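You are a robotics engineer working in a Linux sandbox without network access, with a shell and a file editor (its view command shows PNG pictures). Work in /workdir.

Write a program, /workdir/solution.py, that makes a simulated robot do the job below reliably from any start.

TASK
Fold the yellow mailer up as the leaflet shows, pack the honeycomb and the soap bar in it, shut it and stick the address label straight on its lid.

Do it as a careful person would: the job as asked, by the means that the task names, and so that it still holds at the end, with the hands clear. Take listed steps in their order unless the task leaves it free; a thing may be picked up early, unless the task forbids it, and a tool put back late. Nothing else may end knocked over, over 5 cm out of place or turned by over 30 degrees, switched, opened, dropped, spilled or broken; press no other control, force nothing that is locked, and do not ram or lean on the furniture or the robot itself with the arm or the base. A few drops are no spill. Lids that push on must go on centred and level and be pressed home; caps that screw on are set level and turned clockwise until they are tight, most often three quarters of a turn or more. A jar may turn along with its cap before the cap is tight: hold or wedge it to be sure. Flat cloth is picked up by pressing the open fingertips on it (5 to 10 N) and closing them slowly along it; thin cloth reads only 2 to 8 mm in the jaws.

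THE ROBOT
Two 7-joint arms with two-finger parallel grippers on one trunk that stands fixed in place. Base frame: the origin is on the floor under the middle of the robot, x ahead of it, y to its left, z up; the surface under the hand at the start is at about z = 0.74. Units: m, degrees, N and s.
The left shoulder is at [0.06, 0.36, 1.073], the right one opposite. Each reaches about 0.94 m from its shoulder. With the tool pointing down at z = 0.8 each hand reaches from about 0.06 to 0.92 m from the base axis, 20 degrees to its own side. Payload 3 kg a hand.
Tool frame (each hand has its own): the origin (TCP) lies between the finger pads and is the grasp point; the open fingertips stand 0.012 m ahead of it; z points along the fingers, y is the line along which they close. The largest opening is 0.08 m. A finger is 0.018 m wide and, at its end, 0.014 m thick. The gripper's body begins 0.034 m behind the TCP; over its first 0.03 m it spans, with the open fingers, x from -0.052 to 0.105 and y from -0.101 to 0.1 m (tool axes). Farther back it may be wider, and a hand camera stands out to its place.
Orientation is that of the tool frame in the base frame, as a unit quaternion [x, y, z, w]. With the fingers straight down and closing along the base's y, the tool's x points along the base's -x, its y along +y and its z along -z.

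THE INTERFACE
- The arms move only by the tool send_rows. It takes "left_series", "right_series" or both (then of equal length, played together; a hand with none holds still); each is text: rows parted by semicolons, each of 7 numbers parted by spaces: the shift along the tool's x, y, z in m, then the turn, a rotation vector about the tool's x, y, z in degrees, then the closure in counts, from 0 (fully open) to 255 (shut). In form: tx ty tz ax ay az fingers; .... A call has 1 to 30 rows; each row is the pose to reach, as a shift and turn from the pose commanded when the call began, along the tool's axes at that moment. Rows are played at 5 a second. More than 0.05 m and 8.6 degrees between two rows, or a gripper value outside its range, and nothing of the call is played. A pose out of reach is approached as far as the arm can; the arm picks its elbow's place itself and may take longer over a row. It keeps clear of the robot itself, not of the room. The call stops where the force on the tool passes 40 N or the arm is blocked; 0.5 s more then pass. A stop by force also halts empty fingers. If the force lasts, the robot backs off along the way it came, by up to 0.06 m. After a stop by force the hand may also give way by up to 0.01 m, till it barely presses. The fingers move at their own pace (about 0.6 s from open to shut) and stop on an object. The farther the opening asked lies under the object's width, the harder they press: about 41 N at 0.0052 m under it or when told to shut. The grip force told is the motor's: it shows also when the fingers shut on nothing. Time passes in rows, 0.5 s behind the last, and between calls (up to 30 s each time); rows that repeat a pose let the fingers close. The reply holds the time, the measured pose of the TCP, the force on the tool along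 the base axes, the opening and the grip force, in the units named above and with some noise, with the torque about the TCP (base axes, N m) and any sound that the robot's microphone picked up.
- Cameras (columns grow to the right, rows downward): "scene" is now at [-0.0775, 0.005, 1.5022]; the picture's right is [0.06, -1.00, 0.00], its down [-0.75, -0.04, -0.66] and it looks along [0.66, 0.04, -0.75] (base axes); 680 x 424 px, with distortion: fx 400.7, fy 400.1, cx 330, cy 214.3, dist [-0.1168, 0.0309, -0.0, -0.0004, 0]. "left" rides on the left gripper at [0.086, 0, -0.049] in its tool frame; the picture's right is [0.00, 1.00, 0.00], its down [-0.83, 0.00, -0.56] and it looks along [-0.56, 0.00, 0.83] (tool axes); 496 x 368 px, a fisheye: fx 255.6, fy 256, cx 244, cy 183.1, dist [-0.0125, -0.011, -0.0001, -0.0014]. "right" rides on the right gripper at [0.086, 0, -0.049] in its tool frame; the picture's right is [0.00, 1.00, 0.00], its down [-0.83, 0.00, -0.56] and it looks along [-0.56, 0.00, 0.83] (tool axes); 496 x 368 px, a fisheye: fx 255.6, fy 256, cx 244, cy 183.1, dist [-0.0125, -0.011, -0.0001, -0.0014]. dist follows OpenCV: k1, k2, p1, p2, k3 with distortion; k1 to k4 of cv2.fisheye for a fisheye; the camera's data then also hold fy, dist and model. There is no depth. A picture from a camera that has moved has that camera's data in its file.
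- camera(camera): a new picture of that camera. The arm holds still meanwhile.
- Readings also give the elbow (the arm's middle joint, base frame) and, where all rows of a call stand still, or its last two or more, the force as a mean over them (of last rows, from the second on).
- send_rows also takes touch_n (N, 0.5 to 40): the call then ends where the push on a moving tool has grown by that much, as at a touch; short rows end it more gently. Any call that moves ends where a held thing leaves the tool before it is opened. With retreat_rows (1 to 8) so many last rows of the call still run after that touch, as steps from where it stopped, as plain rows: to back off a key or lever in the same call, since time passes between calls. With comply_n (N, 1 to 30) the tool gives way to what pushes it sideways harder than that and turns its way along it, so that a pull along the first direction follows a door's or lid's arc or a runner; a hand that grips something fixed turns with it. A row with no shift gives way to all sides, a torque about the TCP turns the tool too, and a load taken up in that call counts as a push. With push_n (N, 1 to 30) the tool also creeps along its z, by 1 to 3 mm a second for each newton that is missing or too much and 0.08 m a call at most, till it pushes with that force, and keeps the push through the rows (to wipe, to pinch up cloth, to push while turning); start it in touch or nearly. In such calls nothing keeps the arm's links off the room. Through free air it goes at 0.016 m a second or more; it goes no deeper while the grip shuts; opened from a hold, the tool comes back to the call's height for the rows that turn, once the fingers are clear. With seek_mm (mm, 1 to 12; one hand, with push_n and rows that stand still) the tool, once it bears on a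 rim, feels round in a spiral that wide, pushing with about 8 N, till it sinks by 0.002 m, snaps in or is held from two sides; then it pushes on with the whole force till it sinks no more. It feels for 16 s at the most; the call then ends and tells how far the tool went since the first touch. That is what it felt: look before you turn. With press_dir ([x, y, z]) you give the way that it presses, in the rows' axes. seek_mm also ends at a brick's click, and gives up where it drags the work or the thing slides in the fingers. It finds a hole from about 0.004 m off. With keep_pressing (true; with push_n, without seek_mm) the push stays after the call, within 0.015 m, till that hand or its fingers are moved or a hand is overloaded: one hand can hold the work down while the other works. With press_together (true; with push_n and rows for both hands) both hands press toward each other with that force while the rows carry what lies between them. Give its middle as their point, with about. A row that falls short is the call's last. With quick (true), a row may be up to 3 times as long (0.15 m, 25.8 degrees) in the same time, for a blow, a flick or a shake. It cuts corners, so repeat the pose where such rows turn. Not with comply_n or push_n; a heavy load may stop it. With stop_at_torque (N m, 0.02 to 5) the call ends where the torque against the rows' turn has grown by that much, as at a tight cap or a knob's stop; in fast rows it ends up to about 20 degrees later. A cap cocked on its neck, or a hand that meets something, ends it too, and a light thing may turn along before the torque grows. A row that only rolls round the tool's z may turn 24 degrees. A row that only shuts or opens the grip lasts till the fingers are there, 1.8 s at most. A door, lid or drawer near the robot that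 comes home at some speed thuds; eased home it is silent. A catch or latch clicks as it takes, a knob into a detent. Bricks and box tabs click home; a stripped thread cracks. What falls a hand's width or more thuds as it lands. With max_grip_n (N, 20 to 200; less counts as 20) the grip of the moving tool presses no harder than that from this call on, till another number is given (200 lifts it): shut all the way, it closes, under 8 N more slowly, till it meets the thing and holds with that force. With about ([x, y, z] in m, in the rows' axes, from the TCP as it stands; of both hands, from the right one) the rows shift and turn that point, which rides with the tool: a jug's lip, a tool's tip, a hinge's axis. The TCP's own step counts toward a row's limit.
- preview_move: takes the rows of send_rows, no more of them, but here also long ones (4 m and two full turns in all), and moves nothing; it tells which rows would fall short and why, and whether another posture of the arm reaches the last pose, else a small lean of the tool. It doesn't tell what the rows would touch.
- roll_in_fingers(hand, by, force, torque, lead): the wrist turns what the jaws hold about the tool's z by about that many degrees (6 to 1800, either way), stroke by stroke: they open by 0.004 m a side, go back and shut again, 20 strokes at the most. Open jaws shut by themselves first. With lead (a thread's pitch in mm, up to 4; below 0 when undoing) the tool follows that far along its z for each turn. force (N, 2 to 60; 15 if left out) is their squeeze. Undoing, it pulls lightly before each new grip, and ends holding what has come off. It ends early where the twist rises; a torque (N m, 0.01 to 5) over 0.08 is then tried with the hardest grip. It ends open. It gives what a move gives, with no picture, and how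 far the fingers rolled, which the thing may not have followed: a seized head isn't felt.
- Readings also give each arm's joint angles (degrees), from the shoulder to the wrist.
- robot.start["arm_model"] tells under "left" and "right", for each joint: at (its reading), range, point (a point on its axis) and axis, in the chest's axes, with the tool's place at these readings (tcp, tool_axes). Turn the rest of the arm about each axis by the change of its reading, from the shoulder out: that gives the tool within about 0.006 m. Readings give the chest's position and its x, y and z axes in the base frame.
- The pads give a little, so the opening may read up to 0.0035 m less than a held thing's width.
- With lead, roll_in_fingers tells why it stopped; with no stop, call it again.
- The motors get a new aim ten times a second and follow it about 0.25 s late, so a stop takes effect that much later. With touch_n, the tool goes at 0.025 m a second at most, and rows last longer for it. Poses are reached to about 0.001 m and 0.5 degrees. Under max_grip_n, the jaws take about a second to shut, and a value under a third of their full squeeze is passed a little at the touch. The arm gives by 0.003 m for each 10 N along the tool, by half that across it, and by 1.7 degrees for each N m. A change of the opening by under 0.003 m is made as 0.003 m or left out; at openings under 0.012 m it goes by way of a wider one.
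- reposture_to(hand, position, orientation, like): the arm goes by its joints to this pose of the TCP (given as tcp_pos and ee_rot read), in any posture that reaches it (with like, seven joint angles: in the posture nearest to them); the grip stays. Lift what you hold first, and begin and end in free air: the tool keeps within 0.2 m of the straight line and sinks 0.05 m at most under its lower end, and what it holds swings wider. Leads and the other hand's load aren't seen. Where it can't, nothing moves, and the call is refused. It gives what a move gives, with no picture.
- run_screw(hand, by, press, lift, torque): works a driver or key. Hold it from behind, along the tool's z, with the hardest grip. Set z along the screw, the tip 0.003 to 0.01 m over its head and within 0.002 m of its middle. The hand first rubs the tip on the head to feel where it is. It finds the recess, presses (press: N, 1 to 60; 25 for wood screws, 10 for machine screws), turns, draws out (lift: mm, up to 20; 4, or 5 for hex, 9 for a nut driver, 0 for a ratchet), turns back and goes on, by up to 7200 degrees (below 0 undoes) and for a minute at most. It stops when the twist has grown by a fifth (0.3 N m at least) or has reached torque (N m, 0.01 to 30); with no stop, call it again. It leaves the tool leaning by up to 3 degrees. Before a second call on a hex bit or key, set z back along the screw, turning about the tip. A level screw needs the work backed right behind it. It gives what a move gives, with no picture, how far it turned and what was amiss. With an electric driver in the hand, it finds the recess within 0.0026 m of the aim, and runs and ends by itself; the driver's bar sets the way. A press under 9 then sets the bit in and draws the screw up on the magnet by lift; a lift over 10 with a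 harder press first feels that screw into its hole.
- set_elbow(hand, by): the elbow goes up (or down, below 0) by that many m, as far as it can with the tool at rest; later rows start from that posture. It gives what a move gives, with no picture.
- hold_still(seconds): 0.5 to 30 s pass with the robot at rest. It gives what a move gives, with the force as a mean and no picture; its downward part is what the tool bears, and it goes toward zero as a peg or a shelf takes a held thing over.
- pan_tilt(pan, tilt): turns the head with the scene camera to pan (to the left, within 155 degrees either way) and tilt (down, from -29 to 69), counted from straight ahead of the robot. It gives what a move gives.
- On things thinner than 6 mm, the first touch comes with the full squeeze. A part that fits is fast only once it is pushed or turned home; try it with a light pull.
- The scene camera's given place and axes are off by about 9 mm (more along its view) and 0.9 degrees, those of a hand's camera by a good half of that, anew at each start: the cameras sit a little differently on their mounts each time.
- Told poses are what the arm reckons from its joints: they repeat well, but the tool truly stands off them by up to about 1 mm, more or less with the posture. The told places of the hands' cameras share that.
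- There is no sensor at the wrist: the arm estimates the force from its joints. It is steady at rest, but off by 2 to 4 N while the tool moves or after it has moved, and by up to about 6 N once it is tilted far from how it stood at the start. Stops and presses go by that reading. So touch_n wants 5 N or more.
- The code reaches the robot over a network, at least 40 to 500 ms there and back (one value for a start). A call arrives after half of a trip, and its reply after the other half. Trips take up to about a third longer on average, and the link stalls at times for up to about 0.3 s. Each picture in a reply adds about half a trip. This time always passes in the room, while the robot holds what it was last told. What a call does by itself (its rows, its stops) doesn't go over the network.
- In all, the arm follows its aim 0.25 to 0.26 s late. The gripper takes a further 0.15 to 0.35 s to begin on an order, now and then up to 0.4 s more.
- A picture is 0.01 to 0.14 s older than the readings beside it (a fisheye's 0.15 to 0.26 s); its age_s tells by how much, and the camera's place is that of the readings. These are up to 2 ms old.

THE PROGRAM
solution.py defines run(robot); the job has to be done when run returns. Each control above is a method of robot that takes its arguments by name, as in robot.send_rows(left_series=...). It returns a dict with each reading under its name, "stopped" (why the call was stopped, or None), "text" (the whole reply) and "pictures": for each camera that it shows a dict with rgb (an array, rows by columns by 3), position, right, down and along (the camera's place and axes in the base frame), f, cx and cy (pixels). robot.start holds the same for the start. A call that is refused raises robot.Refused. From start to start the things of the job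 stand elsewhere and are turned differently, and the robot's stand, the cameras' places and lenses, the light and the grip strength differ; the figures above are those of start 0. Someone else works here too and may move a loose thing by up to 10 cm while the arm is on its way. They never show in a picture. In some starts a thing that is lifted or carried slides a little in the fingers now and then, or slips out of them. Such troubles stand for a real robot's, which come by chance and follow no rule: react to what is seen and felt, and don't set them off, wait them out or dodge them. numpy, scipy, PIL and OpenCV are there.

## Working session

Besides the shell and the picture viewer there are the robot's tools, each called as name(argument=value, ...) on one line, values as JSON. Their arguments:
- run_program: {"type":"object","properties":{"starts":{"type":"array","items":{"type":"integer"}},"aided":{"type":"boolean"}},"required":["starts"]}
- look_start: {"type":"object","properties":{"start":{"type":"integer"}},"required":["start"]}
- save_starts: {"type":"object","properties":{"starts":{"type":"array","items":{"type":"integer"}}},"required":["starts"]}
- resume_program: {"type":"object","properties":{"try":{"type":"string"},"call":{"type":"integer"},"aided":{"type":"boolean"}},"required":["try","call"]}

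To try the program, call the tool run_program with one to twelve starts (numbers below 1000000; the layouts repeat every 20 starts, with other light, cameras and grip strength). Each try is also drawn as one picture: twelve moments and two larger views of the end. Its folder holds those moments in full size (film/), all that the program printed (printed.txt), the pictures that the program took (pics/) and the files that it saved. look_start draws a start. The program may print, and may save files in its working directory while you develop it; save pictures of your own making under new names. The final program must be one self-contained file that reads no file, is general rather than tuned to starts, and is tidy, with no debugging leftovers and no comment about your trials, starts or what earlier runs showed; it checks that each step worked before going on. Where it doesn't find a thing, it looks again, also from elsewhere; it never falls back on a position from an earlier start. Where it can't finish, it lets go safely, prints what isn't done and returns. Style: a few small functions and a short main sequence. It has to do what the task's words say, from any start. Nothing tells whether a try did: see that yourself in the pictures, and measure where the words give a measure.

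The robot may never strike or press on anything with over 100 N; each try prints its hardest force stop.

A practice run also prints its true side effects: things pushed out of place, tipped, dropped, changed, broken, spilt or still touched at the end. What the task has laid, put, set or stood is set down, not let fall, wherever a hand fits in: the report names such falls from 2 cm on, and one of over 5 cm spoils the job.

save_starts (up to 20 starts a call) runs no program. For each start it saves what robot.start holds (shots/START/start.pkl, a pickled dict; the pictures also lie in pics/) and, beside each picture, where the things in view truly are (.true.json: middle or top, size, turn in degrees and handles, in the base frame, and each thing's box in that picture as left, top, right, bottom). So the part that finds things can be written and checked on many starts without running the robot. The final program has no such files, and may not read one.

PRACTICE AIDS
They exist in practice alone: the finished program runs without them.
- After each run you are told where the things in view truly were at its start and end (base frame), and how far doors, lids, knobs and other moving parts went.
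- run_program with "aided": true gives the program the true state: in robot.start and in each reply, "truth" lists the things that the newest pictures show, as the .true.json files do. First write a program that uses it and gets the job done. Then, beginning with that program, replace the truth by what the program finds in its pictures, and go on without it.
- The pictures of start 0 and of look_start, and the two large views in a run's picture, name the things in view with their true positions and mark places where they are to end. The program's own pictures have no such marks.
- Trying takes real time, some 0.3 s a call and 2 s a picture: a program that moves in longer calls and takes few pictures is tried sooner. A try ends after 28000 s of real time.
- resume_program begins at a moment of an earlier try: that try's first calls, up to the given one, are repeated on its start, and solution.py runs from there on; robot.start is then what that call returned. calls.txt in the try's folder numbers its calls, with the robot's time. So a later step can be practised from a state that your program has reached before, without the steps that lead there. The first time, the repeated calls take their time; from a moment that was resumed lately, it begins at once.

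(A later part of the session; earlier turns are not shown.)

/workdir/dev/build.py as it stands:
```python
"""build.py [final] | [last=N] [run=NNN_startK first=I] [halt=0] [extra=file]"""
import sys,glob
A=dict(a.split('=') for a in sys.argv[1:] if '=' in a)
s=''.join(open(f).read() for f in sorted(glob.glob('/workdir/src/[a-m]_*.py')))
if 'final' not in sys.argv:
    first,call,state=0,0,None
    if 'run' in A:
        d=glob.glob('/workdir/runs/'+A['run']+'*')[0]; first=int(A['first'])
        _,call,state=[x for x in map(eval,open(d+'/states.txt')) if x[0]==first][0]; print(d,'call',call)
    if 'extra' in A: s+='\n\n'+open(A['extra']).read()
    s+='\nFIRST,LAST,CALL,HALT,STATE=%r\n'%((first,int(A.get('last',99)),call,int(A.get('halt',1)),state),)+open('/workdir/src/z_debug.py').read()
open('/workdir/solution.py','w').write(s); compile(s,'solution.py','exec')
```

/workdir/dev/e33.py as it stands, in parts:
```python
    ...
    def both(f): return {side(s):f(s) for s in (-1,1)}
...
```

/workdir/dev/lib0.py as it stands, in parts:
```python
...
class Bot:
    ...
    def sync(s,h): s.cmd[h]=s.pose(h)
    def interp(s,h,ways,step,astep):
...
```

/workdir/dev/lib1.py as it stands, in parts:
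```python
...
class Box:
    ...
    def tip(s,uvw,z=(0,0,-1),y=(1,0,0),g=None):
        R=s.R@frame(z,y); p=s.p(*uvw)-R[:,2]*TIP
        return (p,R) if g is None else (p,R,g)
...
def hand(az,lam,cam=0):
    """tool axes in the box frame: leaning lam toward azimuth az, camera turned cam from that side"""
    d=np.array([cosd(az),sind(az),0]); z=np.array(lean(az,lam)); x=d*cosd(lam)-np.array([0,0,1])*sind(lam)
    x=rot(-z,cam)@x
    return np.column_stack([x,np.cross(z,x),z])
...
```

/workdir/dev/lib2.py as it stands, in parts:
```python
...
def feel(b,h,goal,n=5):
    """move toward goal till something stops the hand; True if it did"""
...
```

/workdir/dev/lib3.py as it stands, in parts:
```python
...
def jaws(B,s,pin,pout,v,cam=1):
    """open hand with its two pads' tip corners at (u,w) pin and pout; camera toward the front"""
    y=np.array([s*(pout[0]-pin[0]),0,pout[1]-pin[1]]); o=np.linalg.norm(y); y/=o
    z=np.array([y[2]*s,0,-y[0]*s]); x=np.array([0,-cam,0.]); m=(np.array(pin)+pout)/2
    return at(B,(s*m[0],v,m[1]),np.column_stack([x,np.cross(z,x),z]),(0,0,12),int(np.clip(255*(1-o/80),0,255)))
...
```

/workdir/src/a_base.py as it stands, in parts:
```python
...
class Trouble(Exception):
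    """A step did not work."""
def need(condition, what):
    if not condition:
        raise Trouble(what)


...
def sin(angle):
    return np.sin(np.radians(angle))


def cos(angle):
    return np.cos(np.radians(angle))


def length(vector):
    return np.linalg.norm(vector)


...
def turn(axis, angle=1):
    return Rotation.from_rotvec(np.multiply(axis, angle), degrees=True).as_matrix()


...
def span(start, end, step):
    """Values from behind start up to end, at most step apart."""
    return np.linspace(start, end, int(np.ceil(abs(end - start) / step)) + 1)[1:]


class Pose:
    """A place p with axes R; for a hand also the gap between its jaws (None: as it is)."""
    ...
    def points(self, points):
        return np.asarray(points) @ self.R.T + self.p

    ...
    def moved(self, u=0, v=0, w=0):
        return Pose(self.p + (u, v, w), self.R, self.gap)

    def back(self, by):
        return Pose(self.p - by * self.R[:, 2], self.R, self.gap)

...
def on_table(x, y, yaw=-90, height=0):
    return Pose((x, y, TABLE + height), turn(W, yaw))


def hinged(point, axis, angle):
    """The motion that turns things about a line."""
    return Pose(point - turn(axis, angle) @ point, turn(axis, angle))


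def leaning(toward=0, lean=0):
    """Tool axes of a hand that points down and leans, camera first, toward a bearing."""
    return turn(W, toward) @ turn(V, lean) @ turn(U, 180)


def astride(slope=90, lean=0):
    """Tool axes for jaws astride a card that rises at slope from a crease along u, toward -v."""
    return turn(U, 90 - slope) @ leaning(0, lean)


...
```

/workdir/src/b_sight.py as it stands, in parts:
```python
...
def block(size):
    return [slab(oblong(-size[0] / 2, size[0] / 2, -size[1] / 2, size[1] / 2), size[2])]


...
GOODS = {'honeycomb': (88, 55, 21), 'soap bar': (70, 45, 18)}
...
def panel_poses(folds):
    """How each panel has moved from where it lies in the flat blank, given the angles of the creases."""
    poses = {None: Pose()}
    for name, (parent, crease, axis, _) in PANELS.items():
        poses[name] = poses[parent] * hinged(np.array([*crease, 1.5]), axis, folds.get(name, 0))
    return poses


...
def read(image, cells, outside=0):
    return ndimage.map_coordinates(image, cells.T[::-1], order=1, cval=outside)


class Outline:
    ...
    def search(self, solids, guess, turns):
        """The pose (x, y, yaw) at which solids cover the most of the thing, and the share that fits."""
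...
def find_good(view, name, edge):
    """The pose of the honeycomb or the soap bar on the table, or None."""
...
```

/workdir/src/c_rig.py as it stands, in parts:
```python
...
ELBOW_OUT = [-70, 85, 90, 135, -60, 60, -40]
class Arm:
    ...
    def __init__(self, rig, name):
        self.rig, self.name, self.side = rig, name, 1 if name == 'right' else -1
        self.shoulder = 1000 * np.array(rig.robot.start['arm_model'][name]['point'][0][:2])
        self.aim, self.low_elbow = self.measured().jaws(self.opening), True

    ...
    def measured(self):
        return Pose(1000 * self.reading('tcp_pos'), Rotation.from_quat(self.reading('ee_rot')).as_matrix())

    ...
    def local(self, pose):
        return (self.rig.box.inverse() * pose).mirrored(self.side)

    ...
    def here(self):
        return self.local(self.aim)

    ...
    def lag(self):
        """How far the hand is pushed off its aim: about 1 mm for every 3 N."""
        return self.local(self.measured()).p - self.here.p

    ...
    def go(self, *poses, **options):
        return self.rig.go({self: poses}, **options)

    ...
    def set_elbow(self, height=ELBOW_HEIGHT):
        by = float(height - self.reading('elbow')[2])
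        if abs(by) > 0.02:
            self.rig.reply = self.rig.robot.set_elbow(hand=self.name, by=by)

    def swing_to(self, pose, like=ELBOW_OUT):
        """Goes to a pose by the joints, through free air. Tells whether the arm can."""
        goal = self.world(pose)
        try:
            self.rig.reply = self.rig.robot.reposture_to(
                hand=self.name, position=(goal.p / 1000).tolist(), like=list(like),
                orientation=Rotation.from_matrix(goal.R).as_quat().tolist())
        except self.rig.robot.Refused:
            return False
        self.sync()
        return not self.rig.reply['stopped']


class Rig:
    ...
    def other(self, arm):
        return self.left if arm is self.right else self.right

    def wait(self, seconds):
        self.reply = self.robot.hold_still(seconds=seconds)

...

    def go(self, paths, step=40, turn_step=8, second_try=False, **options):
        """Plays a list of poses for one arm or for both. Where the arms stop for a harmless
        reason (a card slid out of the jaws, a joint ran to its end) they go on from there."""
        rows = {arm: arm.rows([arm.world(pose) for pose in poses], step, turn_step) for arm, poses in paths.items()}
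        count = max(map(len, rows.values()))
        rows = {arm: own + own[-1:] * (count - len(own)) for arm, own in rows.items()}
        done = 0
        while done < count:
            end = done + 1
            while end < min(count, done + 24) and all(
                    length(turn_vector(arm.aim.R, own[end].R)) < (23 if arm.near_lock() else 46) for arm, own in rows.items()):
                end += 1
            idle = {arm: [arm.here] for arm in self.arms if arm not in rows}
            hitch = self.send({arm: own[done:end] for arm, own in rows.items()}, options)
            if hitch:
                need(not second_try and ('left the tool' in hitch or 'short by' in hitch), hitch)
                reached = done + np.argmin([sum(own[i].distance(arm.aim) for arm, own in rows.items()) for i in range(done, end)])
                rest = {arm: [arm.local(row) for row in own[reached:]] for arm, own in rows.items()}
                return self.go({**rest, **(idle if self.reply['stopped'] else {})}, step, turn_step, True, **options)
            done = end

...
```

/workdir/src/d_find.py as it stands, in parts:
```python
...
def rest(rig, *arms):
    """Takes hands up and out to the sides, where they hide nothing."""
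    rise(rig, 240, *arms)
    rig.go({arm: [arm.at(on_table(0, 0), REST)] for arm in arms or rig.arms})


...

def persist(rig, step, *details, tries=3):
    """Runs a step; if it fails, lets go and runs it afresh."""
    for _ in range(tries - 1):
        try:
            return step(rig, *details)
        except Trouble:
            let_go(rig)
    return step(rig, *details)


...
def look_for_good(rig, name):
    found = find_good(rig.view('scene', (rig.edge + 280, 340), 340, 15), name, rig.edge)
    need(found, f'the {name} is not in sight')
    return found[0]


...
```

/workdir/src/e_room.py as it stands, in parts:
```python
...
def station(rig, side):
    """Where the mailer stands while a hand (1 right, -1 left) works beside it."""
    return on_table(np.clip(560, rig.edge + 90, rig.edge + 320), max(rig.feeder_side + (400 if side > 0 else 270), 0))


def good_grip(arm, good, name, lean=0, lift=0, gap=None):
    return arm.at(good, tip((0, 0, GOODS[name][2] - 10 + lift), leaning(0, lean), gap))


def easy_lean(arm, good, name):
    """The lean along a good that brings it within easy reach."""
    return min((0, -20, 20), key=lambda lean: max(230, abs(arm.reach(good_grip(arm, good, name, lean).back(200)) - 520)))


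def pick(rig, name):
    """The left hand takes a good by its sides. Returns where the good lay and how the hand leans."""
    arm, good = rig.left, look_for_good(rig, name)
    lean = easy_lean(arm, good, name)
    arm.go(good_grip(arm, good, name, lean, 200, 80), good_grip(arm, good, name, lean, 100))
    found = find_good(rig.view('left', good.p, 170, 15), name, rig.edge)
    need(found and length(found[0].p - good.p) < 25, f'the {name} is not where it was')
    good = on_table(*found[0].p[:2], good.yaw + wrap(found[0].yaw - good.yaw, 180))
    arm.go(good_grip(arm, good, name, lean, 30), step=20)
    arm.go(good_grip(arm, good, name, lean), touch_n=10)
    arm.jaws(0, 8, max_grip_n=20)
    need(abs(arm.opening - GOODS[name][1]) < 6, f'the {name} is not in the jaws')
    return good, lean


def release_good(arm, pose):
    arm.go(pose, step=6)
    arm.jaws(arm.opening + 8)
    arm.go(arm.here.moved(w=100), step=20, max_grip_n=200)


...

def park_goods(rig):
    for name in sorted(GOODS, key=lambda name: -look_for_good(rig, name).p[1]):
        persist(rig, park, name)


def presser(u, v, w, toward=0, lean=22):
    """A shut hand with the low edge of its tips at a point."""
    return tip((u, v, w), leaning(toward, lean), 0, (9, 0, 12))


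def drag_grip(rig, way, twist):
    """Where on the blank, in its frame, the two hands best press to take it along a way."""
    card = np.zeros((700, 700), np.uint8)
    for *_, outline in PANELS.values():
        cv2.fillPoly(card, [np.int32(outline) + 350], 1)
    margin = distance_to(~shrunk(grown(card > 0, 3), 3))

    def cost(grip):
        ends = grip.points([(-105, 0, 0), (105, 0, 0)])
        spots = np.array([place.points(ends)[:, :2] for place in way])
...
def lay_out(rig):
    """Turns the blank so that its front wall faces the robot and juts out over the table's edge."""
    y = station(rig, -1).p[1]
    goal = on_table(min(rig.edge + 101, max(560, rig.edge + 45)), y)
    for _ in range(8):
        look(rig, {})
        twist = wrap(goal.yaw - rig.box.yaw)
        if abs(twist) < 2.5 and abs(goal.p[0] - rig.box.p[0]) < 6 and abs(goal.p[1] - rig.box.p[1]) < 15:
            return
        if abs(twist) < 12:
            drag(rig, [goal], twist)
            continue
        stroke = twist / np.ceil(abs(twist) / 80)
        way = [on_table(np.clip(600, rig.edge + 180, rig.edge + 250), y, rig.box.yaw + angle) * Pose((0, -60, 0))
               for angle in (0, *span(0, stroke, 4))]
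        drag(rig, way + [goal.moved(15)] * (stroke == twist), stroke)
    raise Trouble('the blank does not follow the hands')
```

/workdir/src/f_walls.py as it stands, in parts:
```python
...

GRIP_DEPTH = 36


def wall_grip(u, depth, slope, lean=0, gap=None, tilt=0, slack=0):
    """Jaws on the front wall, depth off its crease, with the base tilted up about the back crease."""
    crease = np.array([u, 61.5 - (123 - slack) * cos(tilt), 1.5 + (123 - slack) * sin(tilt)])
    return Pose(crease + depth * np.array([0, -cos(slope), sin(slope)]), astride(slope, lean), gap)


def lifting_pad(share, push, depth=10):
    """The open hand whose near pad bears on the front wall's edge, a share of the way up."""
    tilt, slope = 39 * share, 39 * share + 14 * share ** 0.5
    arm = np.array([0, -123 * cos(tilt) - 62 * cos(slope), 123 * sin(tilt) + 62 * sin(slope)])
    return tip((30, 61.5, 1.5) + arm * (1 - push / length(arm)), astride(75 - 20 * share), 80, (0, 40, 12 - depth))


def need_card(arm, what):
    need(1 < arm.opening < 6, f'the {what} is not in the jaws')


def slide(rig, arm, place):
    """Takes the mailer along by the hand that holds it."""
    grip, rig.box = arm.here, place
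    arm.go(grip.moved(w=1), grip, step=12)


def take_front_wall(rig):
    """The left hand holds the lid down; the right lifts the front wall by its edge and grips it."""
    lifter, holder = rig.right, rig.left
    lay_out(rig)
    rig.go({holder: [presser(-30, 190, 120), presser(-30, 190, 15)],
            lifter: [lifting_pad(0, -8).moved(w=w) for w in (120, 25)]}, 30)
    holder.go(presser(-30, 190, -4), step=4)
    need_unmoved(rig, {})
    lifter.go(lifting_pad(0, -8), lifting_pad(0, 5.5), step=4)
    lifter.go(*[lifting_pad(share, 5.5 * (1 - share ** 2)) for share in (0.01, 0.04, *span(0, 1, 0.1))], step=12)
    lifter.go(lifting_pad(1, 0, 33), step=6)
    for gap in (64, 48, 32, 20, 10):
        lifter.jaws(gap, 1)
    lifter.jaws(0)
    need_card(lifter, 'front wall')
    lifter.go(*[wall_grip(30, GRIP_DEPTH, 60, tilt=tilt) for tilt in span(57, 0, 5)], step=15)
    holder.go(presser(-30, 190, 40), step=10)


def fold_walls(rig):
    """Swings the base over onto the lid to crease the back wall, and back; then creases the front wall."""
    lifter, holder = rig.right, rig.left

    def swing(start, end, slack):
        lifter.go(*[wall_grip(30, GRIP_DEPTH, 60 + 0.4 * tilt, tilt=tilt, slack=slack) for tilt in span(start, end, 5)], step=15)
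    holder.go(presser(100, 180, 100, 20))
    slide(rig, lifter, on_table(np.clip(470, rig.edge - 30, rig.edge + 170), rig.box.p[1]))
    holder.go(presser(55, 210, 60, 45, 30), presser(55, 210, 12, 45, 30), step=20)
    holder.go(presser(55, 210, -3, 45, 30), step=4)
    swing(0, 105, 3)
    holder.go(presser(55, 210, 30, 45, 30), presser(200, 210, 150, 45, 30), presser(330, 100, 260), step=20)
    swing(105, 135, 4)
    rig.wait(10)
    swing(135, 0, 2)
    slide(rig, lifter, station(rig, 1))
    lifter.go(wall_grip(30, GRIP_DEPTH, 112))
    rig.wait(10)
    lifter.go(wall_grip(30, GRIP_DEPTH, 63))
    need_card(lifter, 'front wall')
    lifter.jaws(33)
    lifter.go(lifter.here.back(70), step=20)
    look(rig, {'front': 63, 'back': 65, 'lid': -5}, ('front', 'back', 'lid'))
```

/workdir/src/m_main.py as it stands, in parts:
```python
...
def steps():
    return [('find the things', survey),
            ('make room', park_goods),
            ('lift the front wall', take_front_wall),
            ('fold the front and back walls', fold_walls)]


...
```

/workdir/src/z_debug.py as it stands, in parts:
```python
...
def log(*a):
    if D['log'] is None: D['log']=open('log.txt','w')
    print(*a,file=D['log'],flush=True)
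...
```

```bash
cd /workdir && cat > dev/lg.sh <<'E'
#!/bin/bash
# lg.sh RUN [from call] [to call]: informative lines of a log
awk -v a=${2:-0} -v b=${3:-99999} '{ if ($1 ~ /^[0-9]+$/) n=$1; if (n>=a && n<=b) print }' /workdir/runs/$1*/log.txt | grep -Ev '^[0-9]+ +(wait|camera|set_elbow)? *[a-z_:<0-9]* *$' | cut -c1-${W:-230}
E
chmod +x dev/lg.sh; dev/lg.sh 074_start0; for s in 1 3; do grep -E "table|good|label|TROUBLE|sight |!|STEP|q\(" runs/074_start$s/log.txt | cut -c1-200; done
```

```text
STEP 0 0 t0 real0
1 pan_tilt survey:580 lo=80.0 ro=80.0 box(-30,515,1,-7,0)
3 set_elbow survey:581 ! left hand out of reach, approached as far as the arm can: row 1
4 set_elbow survey:581 ! right hand out of reach, approached as far as the arm can: row 1
5 reposture_to swing_to:455<survey:583
6 reposture_to swing_to:455<survey:583
10  calibrate:559<survey:584 llag(0,1,-2)
13  calibrate:559<survey:584 llag(0,1,-1)
14  calibrate:559<survey:584 llag(0,1,-1)
17  calibrate:559<survey:584 llag(1,1,-2)
18  calibrate:559<survey:584 llag(1,1,-2)
21  rest:541<calibrate:561 llag(1,1,-2)
43 wait measure_table:572<survey:585 box(-0,1,1,1,0)
  label 499,-267,-104 err -0.5,0.7 0.4 0.93
  table 371 694 -197
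STEP 1 48 t72 real59
49 wait look_for_good:614<<lambda>:696
50 camera look_for_good:614<<lambda>:696
  good honeycomb ('650,301,-65', 'err -1.2,1.2 -0.2', 0.85)
51 wait look_for_good:614<<lambda>:696
52 camera look_for_good:614<<lambda>:696
  good soap bar ('647,437,-91', 'err -4.8,-2.3 -9.9', 0.79)
  good honeycomb ('650,301,-65', 'err -1.2,1.2 -0.2', 0.85)
  good soap bar ('647,437,-91', 'err -4.8,-2.3 -10.0', 0.79)
  good soap bar ('647,437,-91', 'err -4.8,-2.3 -10.0', 0.79)
59  pick:662<park:688 llag(2,-1,-0)
  good soap bar ('653,440,-81', 'err 1.0,0.6 -0.2', 0.92)
62  pick:666<park:688 llag(1,-0,-0)
63  pick:667<park:688 llag(2,-0,-0)
64  pick:668<park:688 llag(2,-0,0) lo=44.5
65  park:689<park_goods:697 llag(1,-1,0)
67 set_elbow park:689<park_goods:697 lq(-112,93,78,146,-102,86,35)
68  release_good:674<park:690 llag(1,-0,0)
69  release_good:675<park:690 llag(1,-0,0) lo=52.5
  good soap bar ('454,478,-0', 'err 1.8,-0.7 -0.0', 0.92)
  good honeycomb ('650,301,-65', 'err -1.2,1.2 -0.2', 0.85)
  good soap bar ('454,478,0', 'err 1.8,-0.7 0.1', 0.93)
  good honeycomb ('649,301,-65', 'err -1.6,1.2 0.4', 0.85)
82  pick:662<park:688 llag(2,-0,-1) lo=79.6
  good honeycomb ('651,301,-66', 'err -0.4,1.1 -0.6', 0.83)
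85  pick:666<park:688 llag(2,1,-0)
86  pick:667<park:688 llag(2,0,-0)
87  pick:668<park:688 llag(2,0,-0) lo=54.6
88  park:689<park_goods:697 llag(1,-1,-0)
91  release_good:675<park:690 lo=62.8
92  release_good:676<park:690 llag(1,-0,0)
  good honeycomb ('573,478,-0', 'err 0.4,-1.7 -0.1', 0.94)
STEP 2 97 t139 real121
99  look:633<lay_out:740 llag(0,0,-1) rlag(1,1,1)
  sight 3 514.4,29.9,-97.7 err -0.6,-0.1 -0.7  share 0.94
107 set_elbow drag:727<lay_out:745 lq(-51,92,78,116,-92,70,-29) lo=0.0 ro=0.0
108 set_elbow drag:727<lay_out:745 lq(-51,92,78,116,-92,70,-29) rq(-46,92,78,116,-94,69,-16)
110 set_elbow drag:728<lay_out:745 lq(-50,92,75,115,-92,67,-29)
111 set_elbow drag:728<lay_out:745 lq(-50,92,75,115,-92,67,-29) rq(-45,93,75,115,-96,66,-16)
  sight 1 514.7,29.9,-97.7 err -0.3,-0.1 -0.7  share 0.79
115 set_elbow drag:730<lay_out:745 lq(-63,92,73,129,-99,66,-20) box(-31,-41,2,8,0)
116 set_elbow drag:730<lay_out:745 lq(-63,92,73,129,-99,66,-20) rq(-39,92,75,114,-95,65,-18)
117  drag:732<lay_out:745 llag(1,1,-1) rlag(0,2,0) box(5,5,2,0,0)
118  look:631<lay_out:740 llag(1,0,-1)
119  look:633<lay_out:740 rlag(-0,1,-1)
  sight 3 476.7,67.3,-89.9 err -0.3,-0.7 0.1  share 0.93
127 set_elbow take_front_wall:786 lq(-32,91,74,93,-80,56,-34) ro=79.6 box(-1,0,2,-0,0)
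128  take_front_wall:788 llag(2,2,7)
  sight 1 476.8,67.0,-90.0 err -0.2,0.0 0.0  share 0.40
131  take_front_wall:790 llag(2,4,7) rlag(-1,-2,0) box(-1,3,2,-0,0)
132  take_front_wall:791 llag(2,4,7) F=3 B=11 lid=24 box(-1,20,63,-0,36)
133  take_front_wall:792 llag(2,4,7) box(-1,19,61,-0,34)
134  take_front_wall:794 llag(2,4,7) ro=63.8 box(-1,21,65,-0,36)
135  take_front_wall:794 llag(2,4,7) ro=48.5 F=-6 lid=28 box(-1,25,70,-0,39)
136  take_front_wall:794 llag(2,4,7) rlag(-1,-3,2) ro=32.8 F=-9 box(-1,27,73,-0,42)
137  take_front_wall:794 llag(2,5,7) rlag(-1,-4,3) ro=21.0 F=-11 B=14 box(-1,29,75,-0,44)
138  take_front_wall:794 llag(2,5,7) rlag(-2,-5,4) ro=11.5 F=-14 B=17 box(-2,31,77,-0,47)
139  take_front_wall:795 llag(2,5,7) rlag(-2,-4,4) ro=9.2
TROUBLE the front wall is not in the jaws need_card:773<take_front_wall:796
STEP 0 0 t0 real0
41 wait measure_table:572<survey:585 box(-1,0,1,1,0)
42 camera measure_table:572<survey:585
43 wait measure_table:574<survey:585
44 camera measure_table:574<survey:585
45 wait look_for_label:608<measure_table:576
46 camera look_for_label:608<measure_table:576
  label 676,-400,-54 err -6.2,3.1 -0.2 0.9
  table 520 595 -297
STEP 1 46 t70 real57
47 wait look_for_good:614<<lambda>:696
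48 camera look_for_good:614<<lambda>:696
  good honeycomb ('588,312,-74', 'err 2.9,1.6 -5.1', 0.85)
49 wait look_for_good:614<<lambda>:696
50 camera look_for_good:614<<lambda>:696
  good soap bar ('694,407,11', 'err 5.1,0.3 0.4', 0.89)
51 wait look_for_good:614<park:681
52 camera look_for_good:614<park:681
  good honeycomb ('589,310,-75', 'err 3.7,0.2 -5.9', 0.85)
53 wait look_for_good:614<park:681
54 camera look_for_good:614<park:681
  good soap bar ('694,407,11', 'err 5.0,0.3 0.3', 0.89)
55 wait look_for_good:614<park:681
56 camera look_for_good:614<park:681
  good honeycomb ('588,311,-74', 'err 2.8,1.3 -5.4', 0.85)
57 wait look_for_good:614<park:681
58 camera look_for_good:614<park:681
  good soap bar ('694,407,11', 'err 5.1,0.4 0.3', 0.89)
59 wait look_for_good:614<pick:660
60 camera look_for_good:614<pick:660
  good honeycomb ('588,312,-74', 'err 2.8,1.5 -5.1', 0.85)
  good honeycomb ('586,313,-69', 'err 0.8,3.3 -0.5', 0.93)
65 set_elbow pick:666<park:688 lq(-72,94,82,124,-98,86,-17)
68  park:689<park_goods:697
69  park:689<park_goods:697
70  release_good:674<park:690
71  release_good:675<park:690 lo=62.6
72  release_good:676<park:690
76 wait look_for_good:614<park:692
77 camera look_for_good:614<park:692
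  good honeycomb ('833,376,-1', 'err 0.8,-2.9 -0.8', 0.84)
STEP 2 77 t114 real97
  sight 3 741.7,43.9,72.3 err 0.7,0.9 -0.7  share 0.91
STEP 0 0 t0 real0
9 set_elbow calibrate:559<survey:584 lq(-25,99,116,133,-78,115,88) ! left hand out of reach, approached as far as the arm can: row 1
42 wait measure_table:572<survey:585 box(-0,-0,1,-0,0)
43 camera measure_table:572<survey:585
44 wait measure_table:574<survey:585
45 camera measure_table:574<survey:585
46 wait look_for_label:608<measure_table:576
47 camera look_for_label:608<measure_table:576
  label 457,-346,-68 err 0.2,1.9 -0.3 0.93
  table 222 641 -256
STEP 1 47 t69 real56
48 wait look_for_good:614<<lambda>:696
49 camera look_for_good:614<<lambda>:696
  good honeycomb ('332,348,4', 'err -1.3,-2.3 -0.3', 0.92)
50 wait look_for_good:614<<lambda>:696
51 camera look_for_good:614<<lambda>:696
  good soap bar ('501,332,-89', 'err -2.5,-2.3 -0.7', 0.91)
52 wait look_for_good:614<park:681
53 camera look_for_good:614<park:681
  good honeycomb ('332,348,4', 'err -1.3,-2.3 -0.3', 0.92)
54 wait look_for_good:614<park:681
55 camera look_for_good:614<park:681
  good soap bar ('501,332,-89', 'err -2.4,-2.2 -0.8', 0.89)
56 wait look_for_good:614<pick:660
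57 camera look_for_good:614<pick:660
  good honeycomb ('332,348,4', 'err -1.3,-2.4 -0.4', 0.91)
  good honeycomb ('331,350,4', 'err -1.9,-0.0 -0.4', 0.92)
67  park:689<park_goods:697 llag(0,2,0) rlag(0,-1,0)
68  release_good:674<park:690
69  release_good:675<park:690 lo=62.9
70  release_good:676<park:690 rlag(0,-1,0)
74 wait look_for_good:614<park:692
75 camera look_for_good:614<park:692
  good honeycomb ('688,416,0', 'err -3.6,-2.5 0.3', 0.91)
76 wait look_for_good:614<park:681
77 camera look_for_good:614<park:681
  good honeycomb ('688,416,0', 'err -3.5,-2.4 0.3', 0.91)
78 wait look_for_good:614<park:681
79 camera look_for_good:614<park:681
  good soap bar ('501,332,-89', 'err -2.3,-2.3 -0.9', 0.9)
80 wait look_for_good:614<pick:660
81 camera look_for_good:614<pick:660
  good soap bar ('500,332,-89', 'err -2.5,-2.2 -0.7', 0.91)
  good soap bar ('503,335,-89', 'err -0.3,0.7 -0.7', 0.88)
88  park:689<park_goods:697
89  park:689<park_goods:697 lo=32.6 ! stopped in row 4 (left hand): the held thing left the tool; the commanded pose is now the measured one
90  park:689<park_goods:697 lo=0.0
91  release_good:674<park:690 llag(0,0,10)
92  release_good:675<park:690 llag(0,-0,10) lo=8.1
93  release_good:676<park:690
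97 wait look_for_good:614<park:692
98 camera look_for_good:614<park:692
  good soap bar ('466,380,-37', 'err -7.3,-9.3 1.5', 0.8)
TROUBLE the soap bar is not where it was put park:692<park_goods:697
99  let_go:602<park_goods:697 lo=22.9
100  let_go:603<park_goods:697
101  let_go:602<park_goods:697
102  let_go:603<park_goods:697
105 wait look_for_good:614<park:681
106 camera look_for_good:614<park:681
  good honeycomb ('688,415,0', 'err -3.6,-2.5 0.3', 0.92)
107 wait look_for_good:614<park:681
108 camera look_for_good:614<park:681
  good soap bar ('466,380,-36', 'err -7.4,-9.3 1.7', 0.8)
109 wait look_for_good:614<pick:660
110 camera look_for_good:614<pick:660
  good soap bar ('466,379,-35', 'err -7.3,-9.5 3.0', 0.8)
  good soap bar ('472,390,-38', 'err -1.3,0.6 -0.2', 0.92)
118  park:689<park_goods:697 llag(-2,-1,-1)
119  release_good:674<park:690
120  release_good:675<park:690 lo=52.5
121  release_good:676<park:690 llag(-1,-1,-1)
125 wait look_for_good:614<park:692
126 camera look_for_good:614<park:692
  good soap bar ('450,417,-0', 'err -1.8,-2.7 -0.0', 0.96)
STEP 2 126 t185 real156
  sight 3 462.8,5.5,155.3 err -0.2,-0.5 0.3  share 0.95
```

View /workdir/runs/074_start0/film.png

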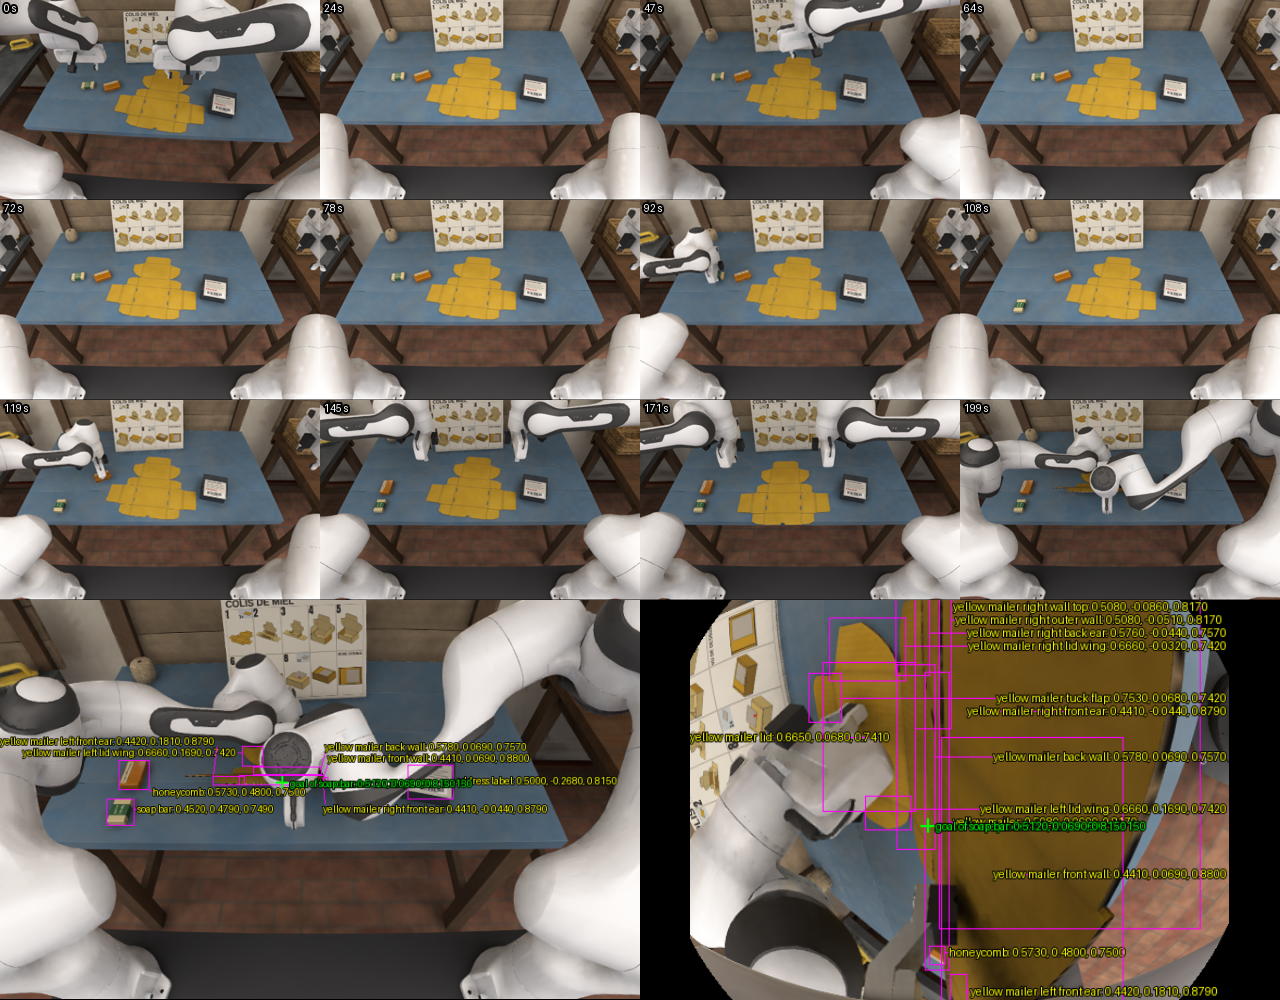

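```bash
cd /workdir && cat > dev/ed.py <<'E'
def sub(f,old,new):
    p='/workdir/src/'+f+'.py'; s=open(p).read(); assert s.count(old)==1,(f,s.count(old),old[:60]); open(p,'w').write(s.replace(old,new))
def fn(f,name,new):
    """replace a top-level function (or a method if new is indented)"""
    import re
    p='/workdir/src/'+f+'.py'; s=open(p).read(); ind='    ' if new.startswith('    ') else ''
    m=re.search(r'^%sdef %s\(.*?\n(?=\n+%s[^ \n]|\n+[^ \n]|\n*\Z)'%(ind,name,ind),s,re.S|re.M); assert m,name
    t=s[:m.start()]+new.strip('\n')+'\n'+s[m.end():] if new.strip() else s[:m.start()]+s[m.end():].lstrip('\n')
    open(p,'w').write(t)
E
python3 - <<'E'
exec(open('/workdir/dev/ed.py').read())
sub('c_rig',"self.aim, self.low_elbow = self.measured().jaws(self.opening), True","self.aim, self.low_elbow = self.measured().jaws(self.opening), False")
sub('c_rig',"        self.sync()\n        return not self.rig.reply['stopped']","        self.sync()\n        self.low_elbow = like is ELBOW_OUT\n        return not self.rig.reply['stopped']")
sub('c_rig','''    def go(self, paths, step=40, turn_step=8, second_try=False, **options):
        """Plays a list of poses for one arm or for both. Where the arms stop for a harmless
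        reason (a card slid out of the jaws, a joint ran to its end) they go on from there."""''','''    def go(self, paths, step=40, turn_step=8, harmless=('short by',), **options):
        """Plays a list of poses for one arm or for both. After a harmless stop the arms go on, once."""''')
sub('c_rig',"need(not second_try and ('left the tool' in hitch or 'short by' in hitch), hitch)","need(any(reason in hitch for reason in harmless), hitch)")
sub('c_rig',"step, turn_step, True, **options)","step, turn_step, (), **options)")
fn('d_find','look_for_good','''def look_for_goods(rig):
    view = rig.view('scene', (rig.edge + 280, 340), 340, 15)
    found = {name: find_good(view, name, rig.edge) for name in GOODS}
    return {name: seen[0] for name, seen in found.items() if seen}
''')
sub('e_room',"arm, good = rig.left, look_for_good(rig, name)\n","arm = rig.left\n")
sub('e_room',"def pick(rig, name):","def pick(rig, name, good):")
fn('e_room','park','''def park_goods(rig):
    """Sets the goods down left of the mailer's ways."""
    arm, line = rig.left, min(max(station(rig, 1).p[1] + 230, station(rig, -1).p[1] + 335), rig.left_end - 90)
    spots = sorted((on_table(x, line + 45, 0) for x in rig.edge + np.arange(60, 400, 10)), key=lambda spot: abs(spot.p[0] - 480))
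    for _ in range(5):
        goods = look_for_goods(rig)
        need(len(goods) == len(GOODS), 'a good is not in sight')
        astray = [name for name, good in goods.items()
                  if good.points(block(GOODS[name])[0])[:, 1].min() < line or easy_lean(arm, good, name)]
        if not astray:
            return
        name = max(astray, key=lambda name: goods[name].p[1])
        spot = next(spot for spot in spots if all(length(spot.p - goods[other].p) > 115 for other in goods if other != name))
        good, lean = pick(rig, name, goods[name])
        arm.go(good_grip(arm, good, name, lean, 28), good_grip(arm, spot, name, lean, 28), step=20)
        release_good(arm, good_grip(arm, spot, name, lean))
        rest(rig, arm)
    raise Trouble('the goods do not stay where they are put')
''')
s=open('/workdir/src/e_room.py').read(); i=s.index('def park_goods(rig):\n    for name'); j=s.index('def presser'); open('/workdir/src/e_room.py','w').write(s[:i]+s[j:])
sub('e_room',"way + [goal.moved(15)] * (stroke == twist)","way + [goal.moved(15)] if stroke == twist else way")
sub('e_room',"max(230, abs(","max(250, abs(")
sub('f_walls',"GRIP_DEPTH = 36\n\n\n","")
sub('f_walls',"    lifter.go(lifting_pad(1, 0, 33), step=6)\n","    lifter.go(lifting_pad(1, 0, 14), step=6)\n")
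sub('f_walls','''    lifter.go(*[wall_grip(30, GRIP_DEPTH, 60, tilt=tilt) for tilt in span(57, 0, 5)], step=15)
    holder.go(presser(-30, 190, 40), step=10)
''','''    holder.go(presser(-30, 190, 40), presser(150, 150, 200), step=20)
    lifter.go(*[wall_grip(30, 58, 60, tilt=tilt) for tilt in span(50, 0, 5)], step=15)
''')
sub('f_walls','''    holder.go(presser(100, 180, 100, 20))
''','''    slide(rig, lifter, station(rig, -1))
    need(lifter.feel(wall_grip(30, 24, 60), 2), 'the front crease does not meet the table')
    depth = (lifter.local(lifter.measured()).p[2] - 0.7) / sin(60)
    lifter.go(wall_grip(30, depth, 60))
''')
s=open('/workdir/src/f_walls.py').read().replace('GRIP_DEPTH','depth'); open('/workdir/src/f_walls.py','w').write(s)
sub('d_find','''def persist(rig, step, *details, tries=3):''','''def persist(rig, step, *details, tries=4):''')
sub('m_main',"('make room', park_goods)","('make room', lambda rig: persist(rig, park_goods))")
sub('m_main',"('fold the front and back walls', fold_walls)]","""('fold the front and back walls', fold_walls),
            ('prop the walls', prop_walls),
            ('fold the left ears', left_ears),
            ('close the left side', close_left_side),
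            ('fold the right ear', right_ears),
            ('close the right side', close_right_side)]""")
E
cat > src/g_sides.py <<'E'
# ---------------------------------------------------------------- side walls

# A fingertip's way with a flap: the flap's angle, the spot (u, v) that it touches, the hand's bearing and lean.
FLAP_WAYS = {
    'back ear': [(-14, 139, 95, 0, 39), (25, 139, 95, 0, 39), (60, 133, 97, -15, 35), (90, 131, 101, -42, 26),
                 (115, 125, 105, -62, 20), (135, 120, 107, -72, 20), (150, 118, 108, -72, 20)],
    'front ear': [(-15, 129, -104, -38, 28), (138, 129, -104, -38, 28)],
    'wing': [(-22, 123, 199, 18, 45), (20, 116, 195, 18, 45), (60, 111, 195, -5, 40), (90, 108, 194, -30, 38),
             (120, 105, 193, -50, 43), (140, 108, 192, -57, 46), (162, 118, 191, -65, 50)],
}
UPRIGHT = {'front': 91, 'back': 88, 'lid': -10}


def fold_flap(arm, flap, before=UPRIGHT, after=UPRIGHT):
    """A fingertip folds a flap far in and holds it there, so that it springs back to about square."""
    way = np.transpose(FLAP_WAYS[flap])

    def finger(angle):
        u, v, toward, lean = (np.interp(angle, way[0], column) for column in way[1:])
        folds = {name: np.interp(angle, (0, 70), (before[name], after[name])) for name in after}
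        panel, axes = panel_poses({**folds, f'right {flap}': angle})[f'right {flap}'], leaning(toward, lean)
        outward = -panel.R[:, 2]
        return tip(panel.points((u, v, 0)) + outward * (np.abs(outward @ axes[:, :2]) @ (9, 14)), axes, 0)
    start, top = way[0, 0], way[0, -1]
    arm.go(finger(start).back(80))
    arm.set_elbow()
    arm.go(*map(finger, (start, *span(start, top, 10))), step=12)
    arm.rig.wait(6)
    arm.go(*map(finger, span(top, 65, 10)), finger(65).back(80), step=15)


def grip_front_wall(arm, grip):
    arm.go(grip.moved(w=80).jaws(36))
    arm.set_elbow()
    arm.go(grip.back(50), grip, step=12)
    arm.jaws(0, 5)
    need_card(arm, 'front wall')


def heel(behind=0, w=31, gap=None):
    """Jaws astride the front wall's end, so deep that the hand's body leans on the folded back ear."""
    return Pose((80, behind - 60.3, w), astride(96, 10), gap)


def prop_walls(rig):
    """Folds the right back ear in and props both walls upright with the right hand."""
    left, right = rig.arms
    grip_front_wall(left, wall_grip(55, 44, 63, 25))
    fold_flap(right, 'back ear', {'back': 63}, {'back': 78})
    right.go(heel(30, 160))
    slide(rig, left, station(rig, -1))
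    rig.go({left: [wall_grip(55, 44, 90, 25)], right: [heel(30, 100, 77)]})
    right.set_elbow()
    right.go(heel(30, 50), step=10)
    right.go(heel(30, 36), heel(15, 33), heel(), step=3)
    right.jaws(0, 6)
    need_card(right, 'front wall')
    left.jaws(33)
    left.go(left.here.moved(w=80), tip((200, -40, 170), leaning(0, 10)), step=25)


def left_ears(rig):
    fold_flap(rig.left, 'back ear')
    fold_flap(rig.left, 'front ear')


def lift_side(arm, width, top):
    """The other hand tips the mailer over its far edge, width off its middle, so that a fingertip gets
    under the side flap. The fingertip folds the flap up while the mailer comes down again."""
    rig, holder = arm.rig, arm.rig.other(arm)
    grip = holder.here

    def tipped(roll):
        return hinged(np.array([width, 0, 0]), V, roll) * grip

    def finger(angle, roll=14, lean=34, beyond=0):
        slope = max(90 - lean - roll, angle)
        edge = np.array([88.5, -10, 1.5]) + (130 + beyond) * np.array([cos(angle), 0, sin(angle)])
        pose = tip(edge - 18 * np.array([cos(slope), 0, sin(slope)]), leaning(0, lean + roll), 0, (-9, 0, 12))
        return hinged(np.array([-width, 0, 0]), V, -roll) * pose
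    arm.go(finger(0, beyond=20).moved(w=70))
    arm.set_elbow()
    holder.go(*map(tipped, span(0, 14, 2)), step=10)
    arm.go(finger(0, beyond=20), finger(0), step=10)
    angles = span(0, top, 2.5)
    rolls, leans = np.interp(angles, (5, 35), (14, 0)), np.interp(angles, (0, 60, 100), (34, 30, 15))
    rig.go({holder: list(map(tipped, rolls)), arm: [finger(*row, -row[0] / 20) for row in zip(angles, rolls, leans)]})
    rig.wait(3)
    arm.go(*[finger(angle, 0, 30) for angle in span(top, 25, 10)], finger(25, 0, 30, 25), step=20)


def roller(inner, outer=90):
    """Open jaws about the side flap, whose inner and outer wall rise at these angles from the outside."""
    def toward(angle):
        return np.array([cos(angle), 0, sin(angle)])
    tilt = np.interp(inner, (150, 180, 230, 270), (28, 22, 8, 0))
    pad = (88.5, 0, 1.5) + 63 * toward(outer) + 7 * toward((outer + inner) / 2) + 44 * toward(inner) + 1.5 * toward(inner - 90)
    if inner < 180 - tilt:
        pad += 14 * toward(-tilt)
    gap = 60 if inner <= 150 else (90.5 - pad[0]) / cos(tilt) + np.interp(inner, (150, 170), (16, 0))
    return tip(pad + gap / 2 * toward(-tilt), turn(V, tilt) @ leaning(-90), gap)


def pinch(w, gap=None):
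    return tip((85.5, 0, w), leaning(-90), gap)


def close_side(arm):
    """Rolls the inner wall in over the ears, pinches it upright and presses it home with the palm."""
    rig, loose = arm.rig, {'harmless': ('short by', 'left the tool')}
    arm.go(roller(35, 35).moved(30), roller(35, 35))
    arm.go(*[roller(inner, np.interp(inner, (35, 60, 100, 130, 150), (35, 52, 72, 85, 88))) for inner in span(35, 150, 12)], step=15, **loose)
    for inner in (180, 210, 240, 255, 270):
        arm.go(*map(roller, span(inner - (30 if inner < 250 else 15), inner, 5)), roller(inner), step=5, **loose)
    rig.clicks = 0
    for _ in range(3):
        press_rim(arm, 5)
        arm.jaws(0, 5, **loose)
        press_rim(arm, 8)
        arm.jaws(20, **loose)
        if rig.clicks >= 2:
            break
        arm.go(pinch(23), step=3)
    need(rig.clicks >= 2, 'the tabs of the side wall do not click home')
    arm.jaws(24)
    press_rim(arm, 6)
    arm.go(pinch(22, 30), pinch(22), pinch(100), step=15)


def press_rim(arm, give):
    if arm.lag[2] < give:
        arm.feel(pinch(9), give, 1.5)


def close_left_side(rig):
    lift_side(rig.left, 151.5, 85)
    close_side(rig.left)


def right_ears(rig):
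    left, right = rig.arms
    grip_front_wall(left, wall_grip(55, 46, 90, 18))
    right.go(*[heel(0, 34, 77)] * 4, heel(0, 110), tip((200, -30, 170), leaning(0, 10)), step=25)
    slide(rig, left, station(rig, 1))
    fold_flap(right, 'front ear')


def close_right_side(rig):
    lift_side(rig.right, 90, 80)
    close_side(rig.right)
    rig.left.jaws(33)


E
python3 dev/build.py
```

```text
(no output)
```

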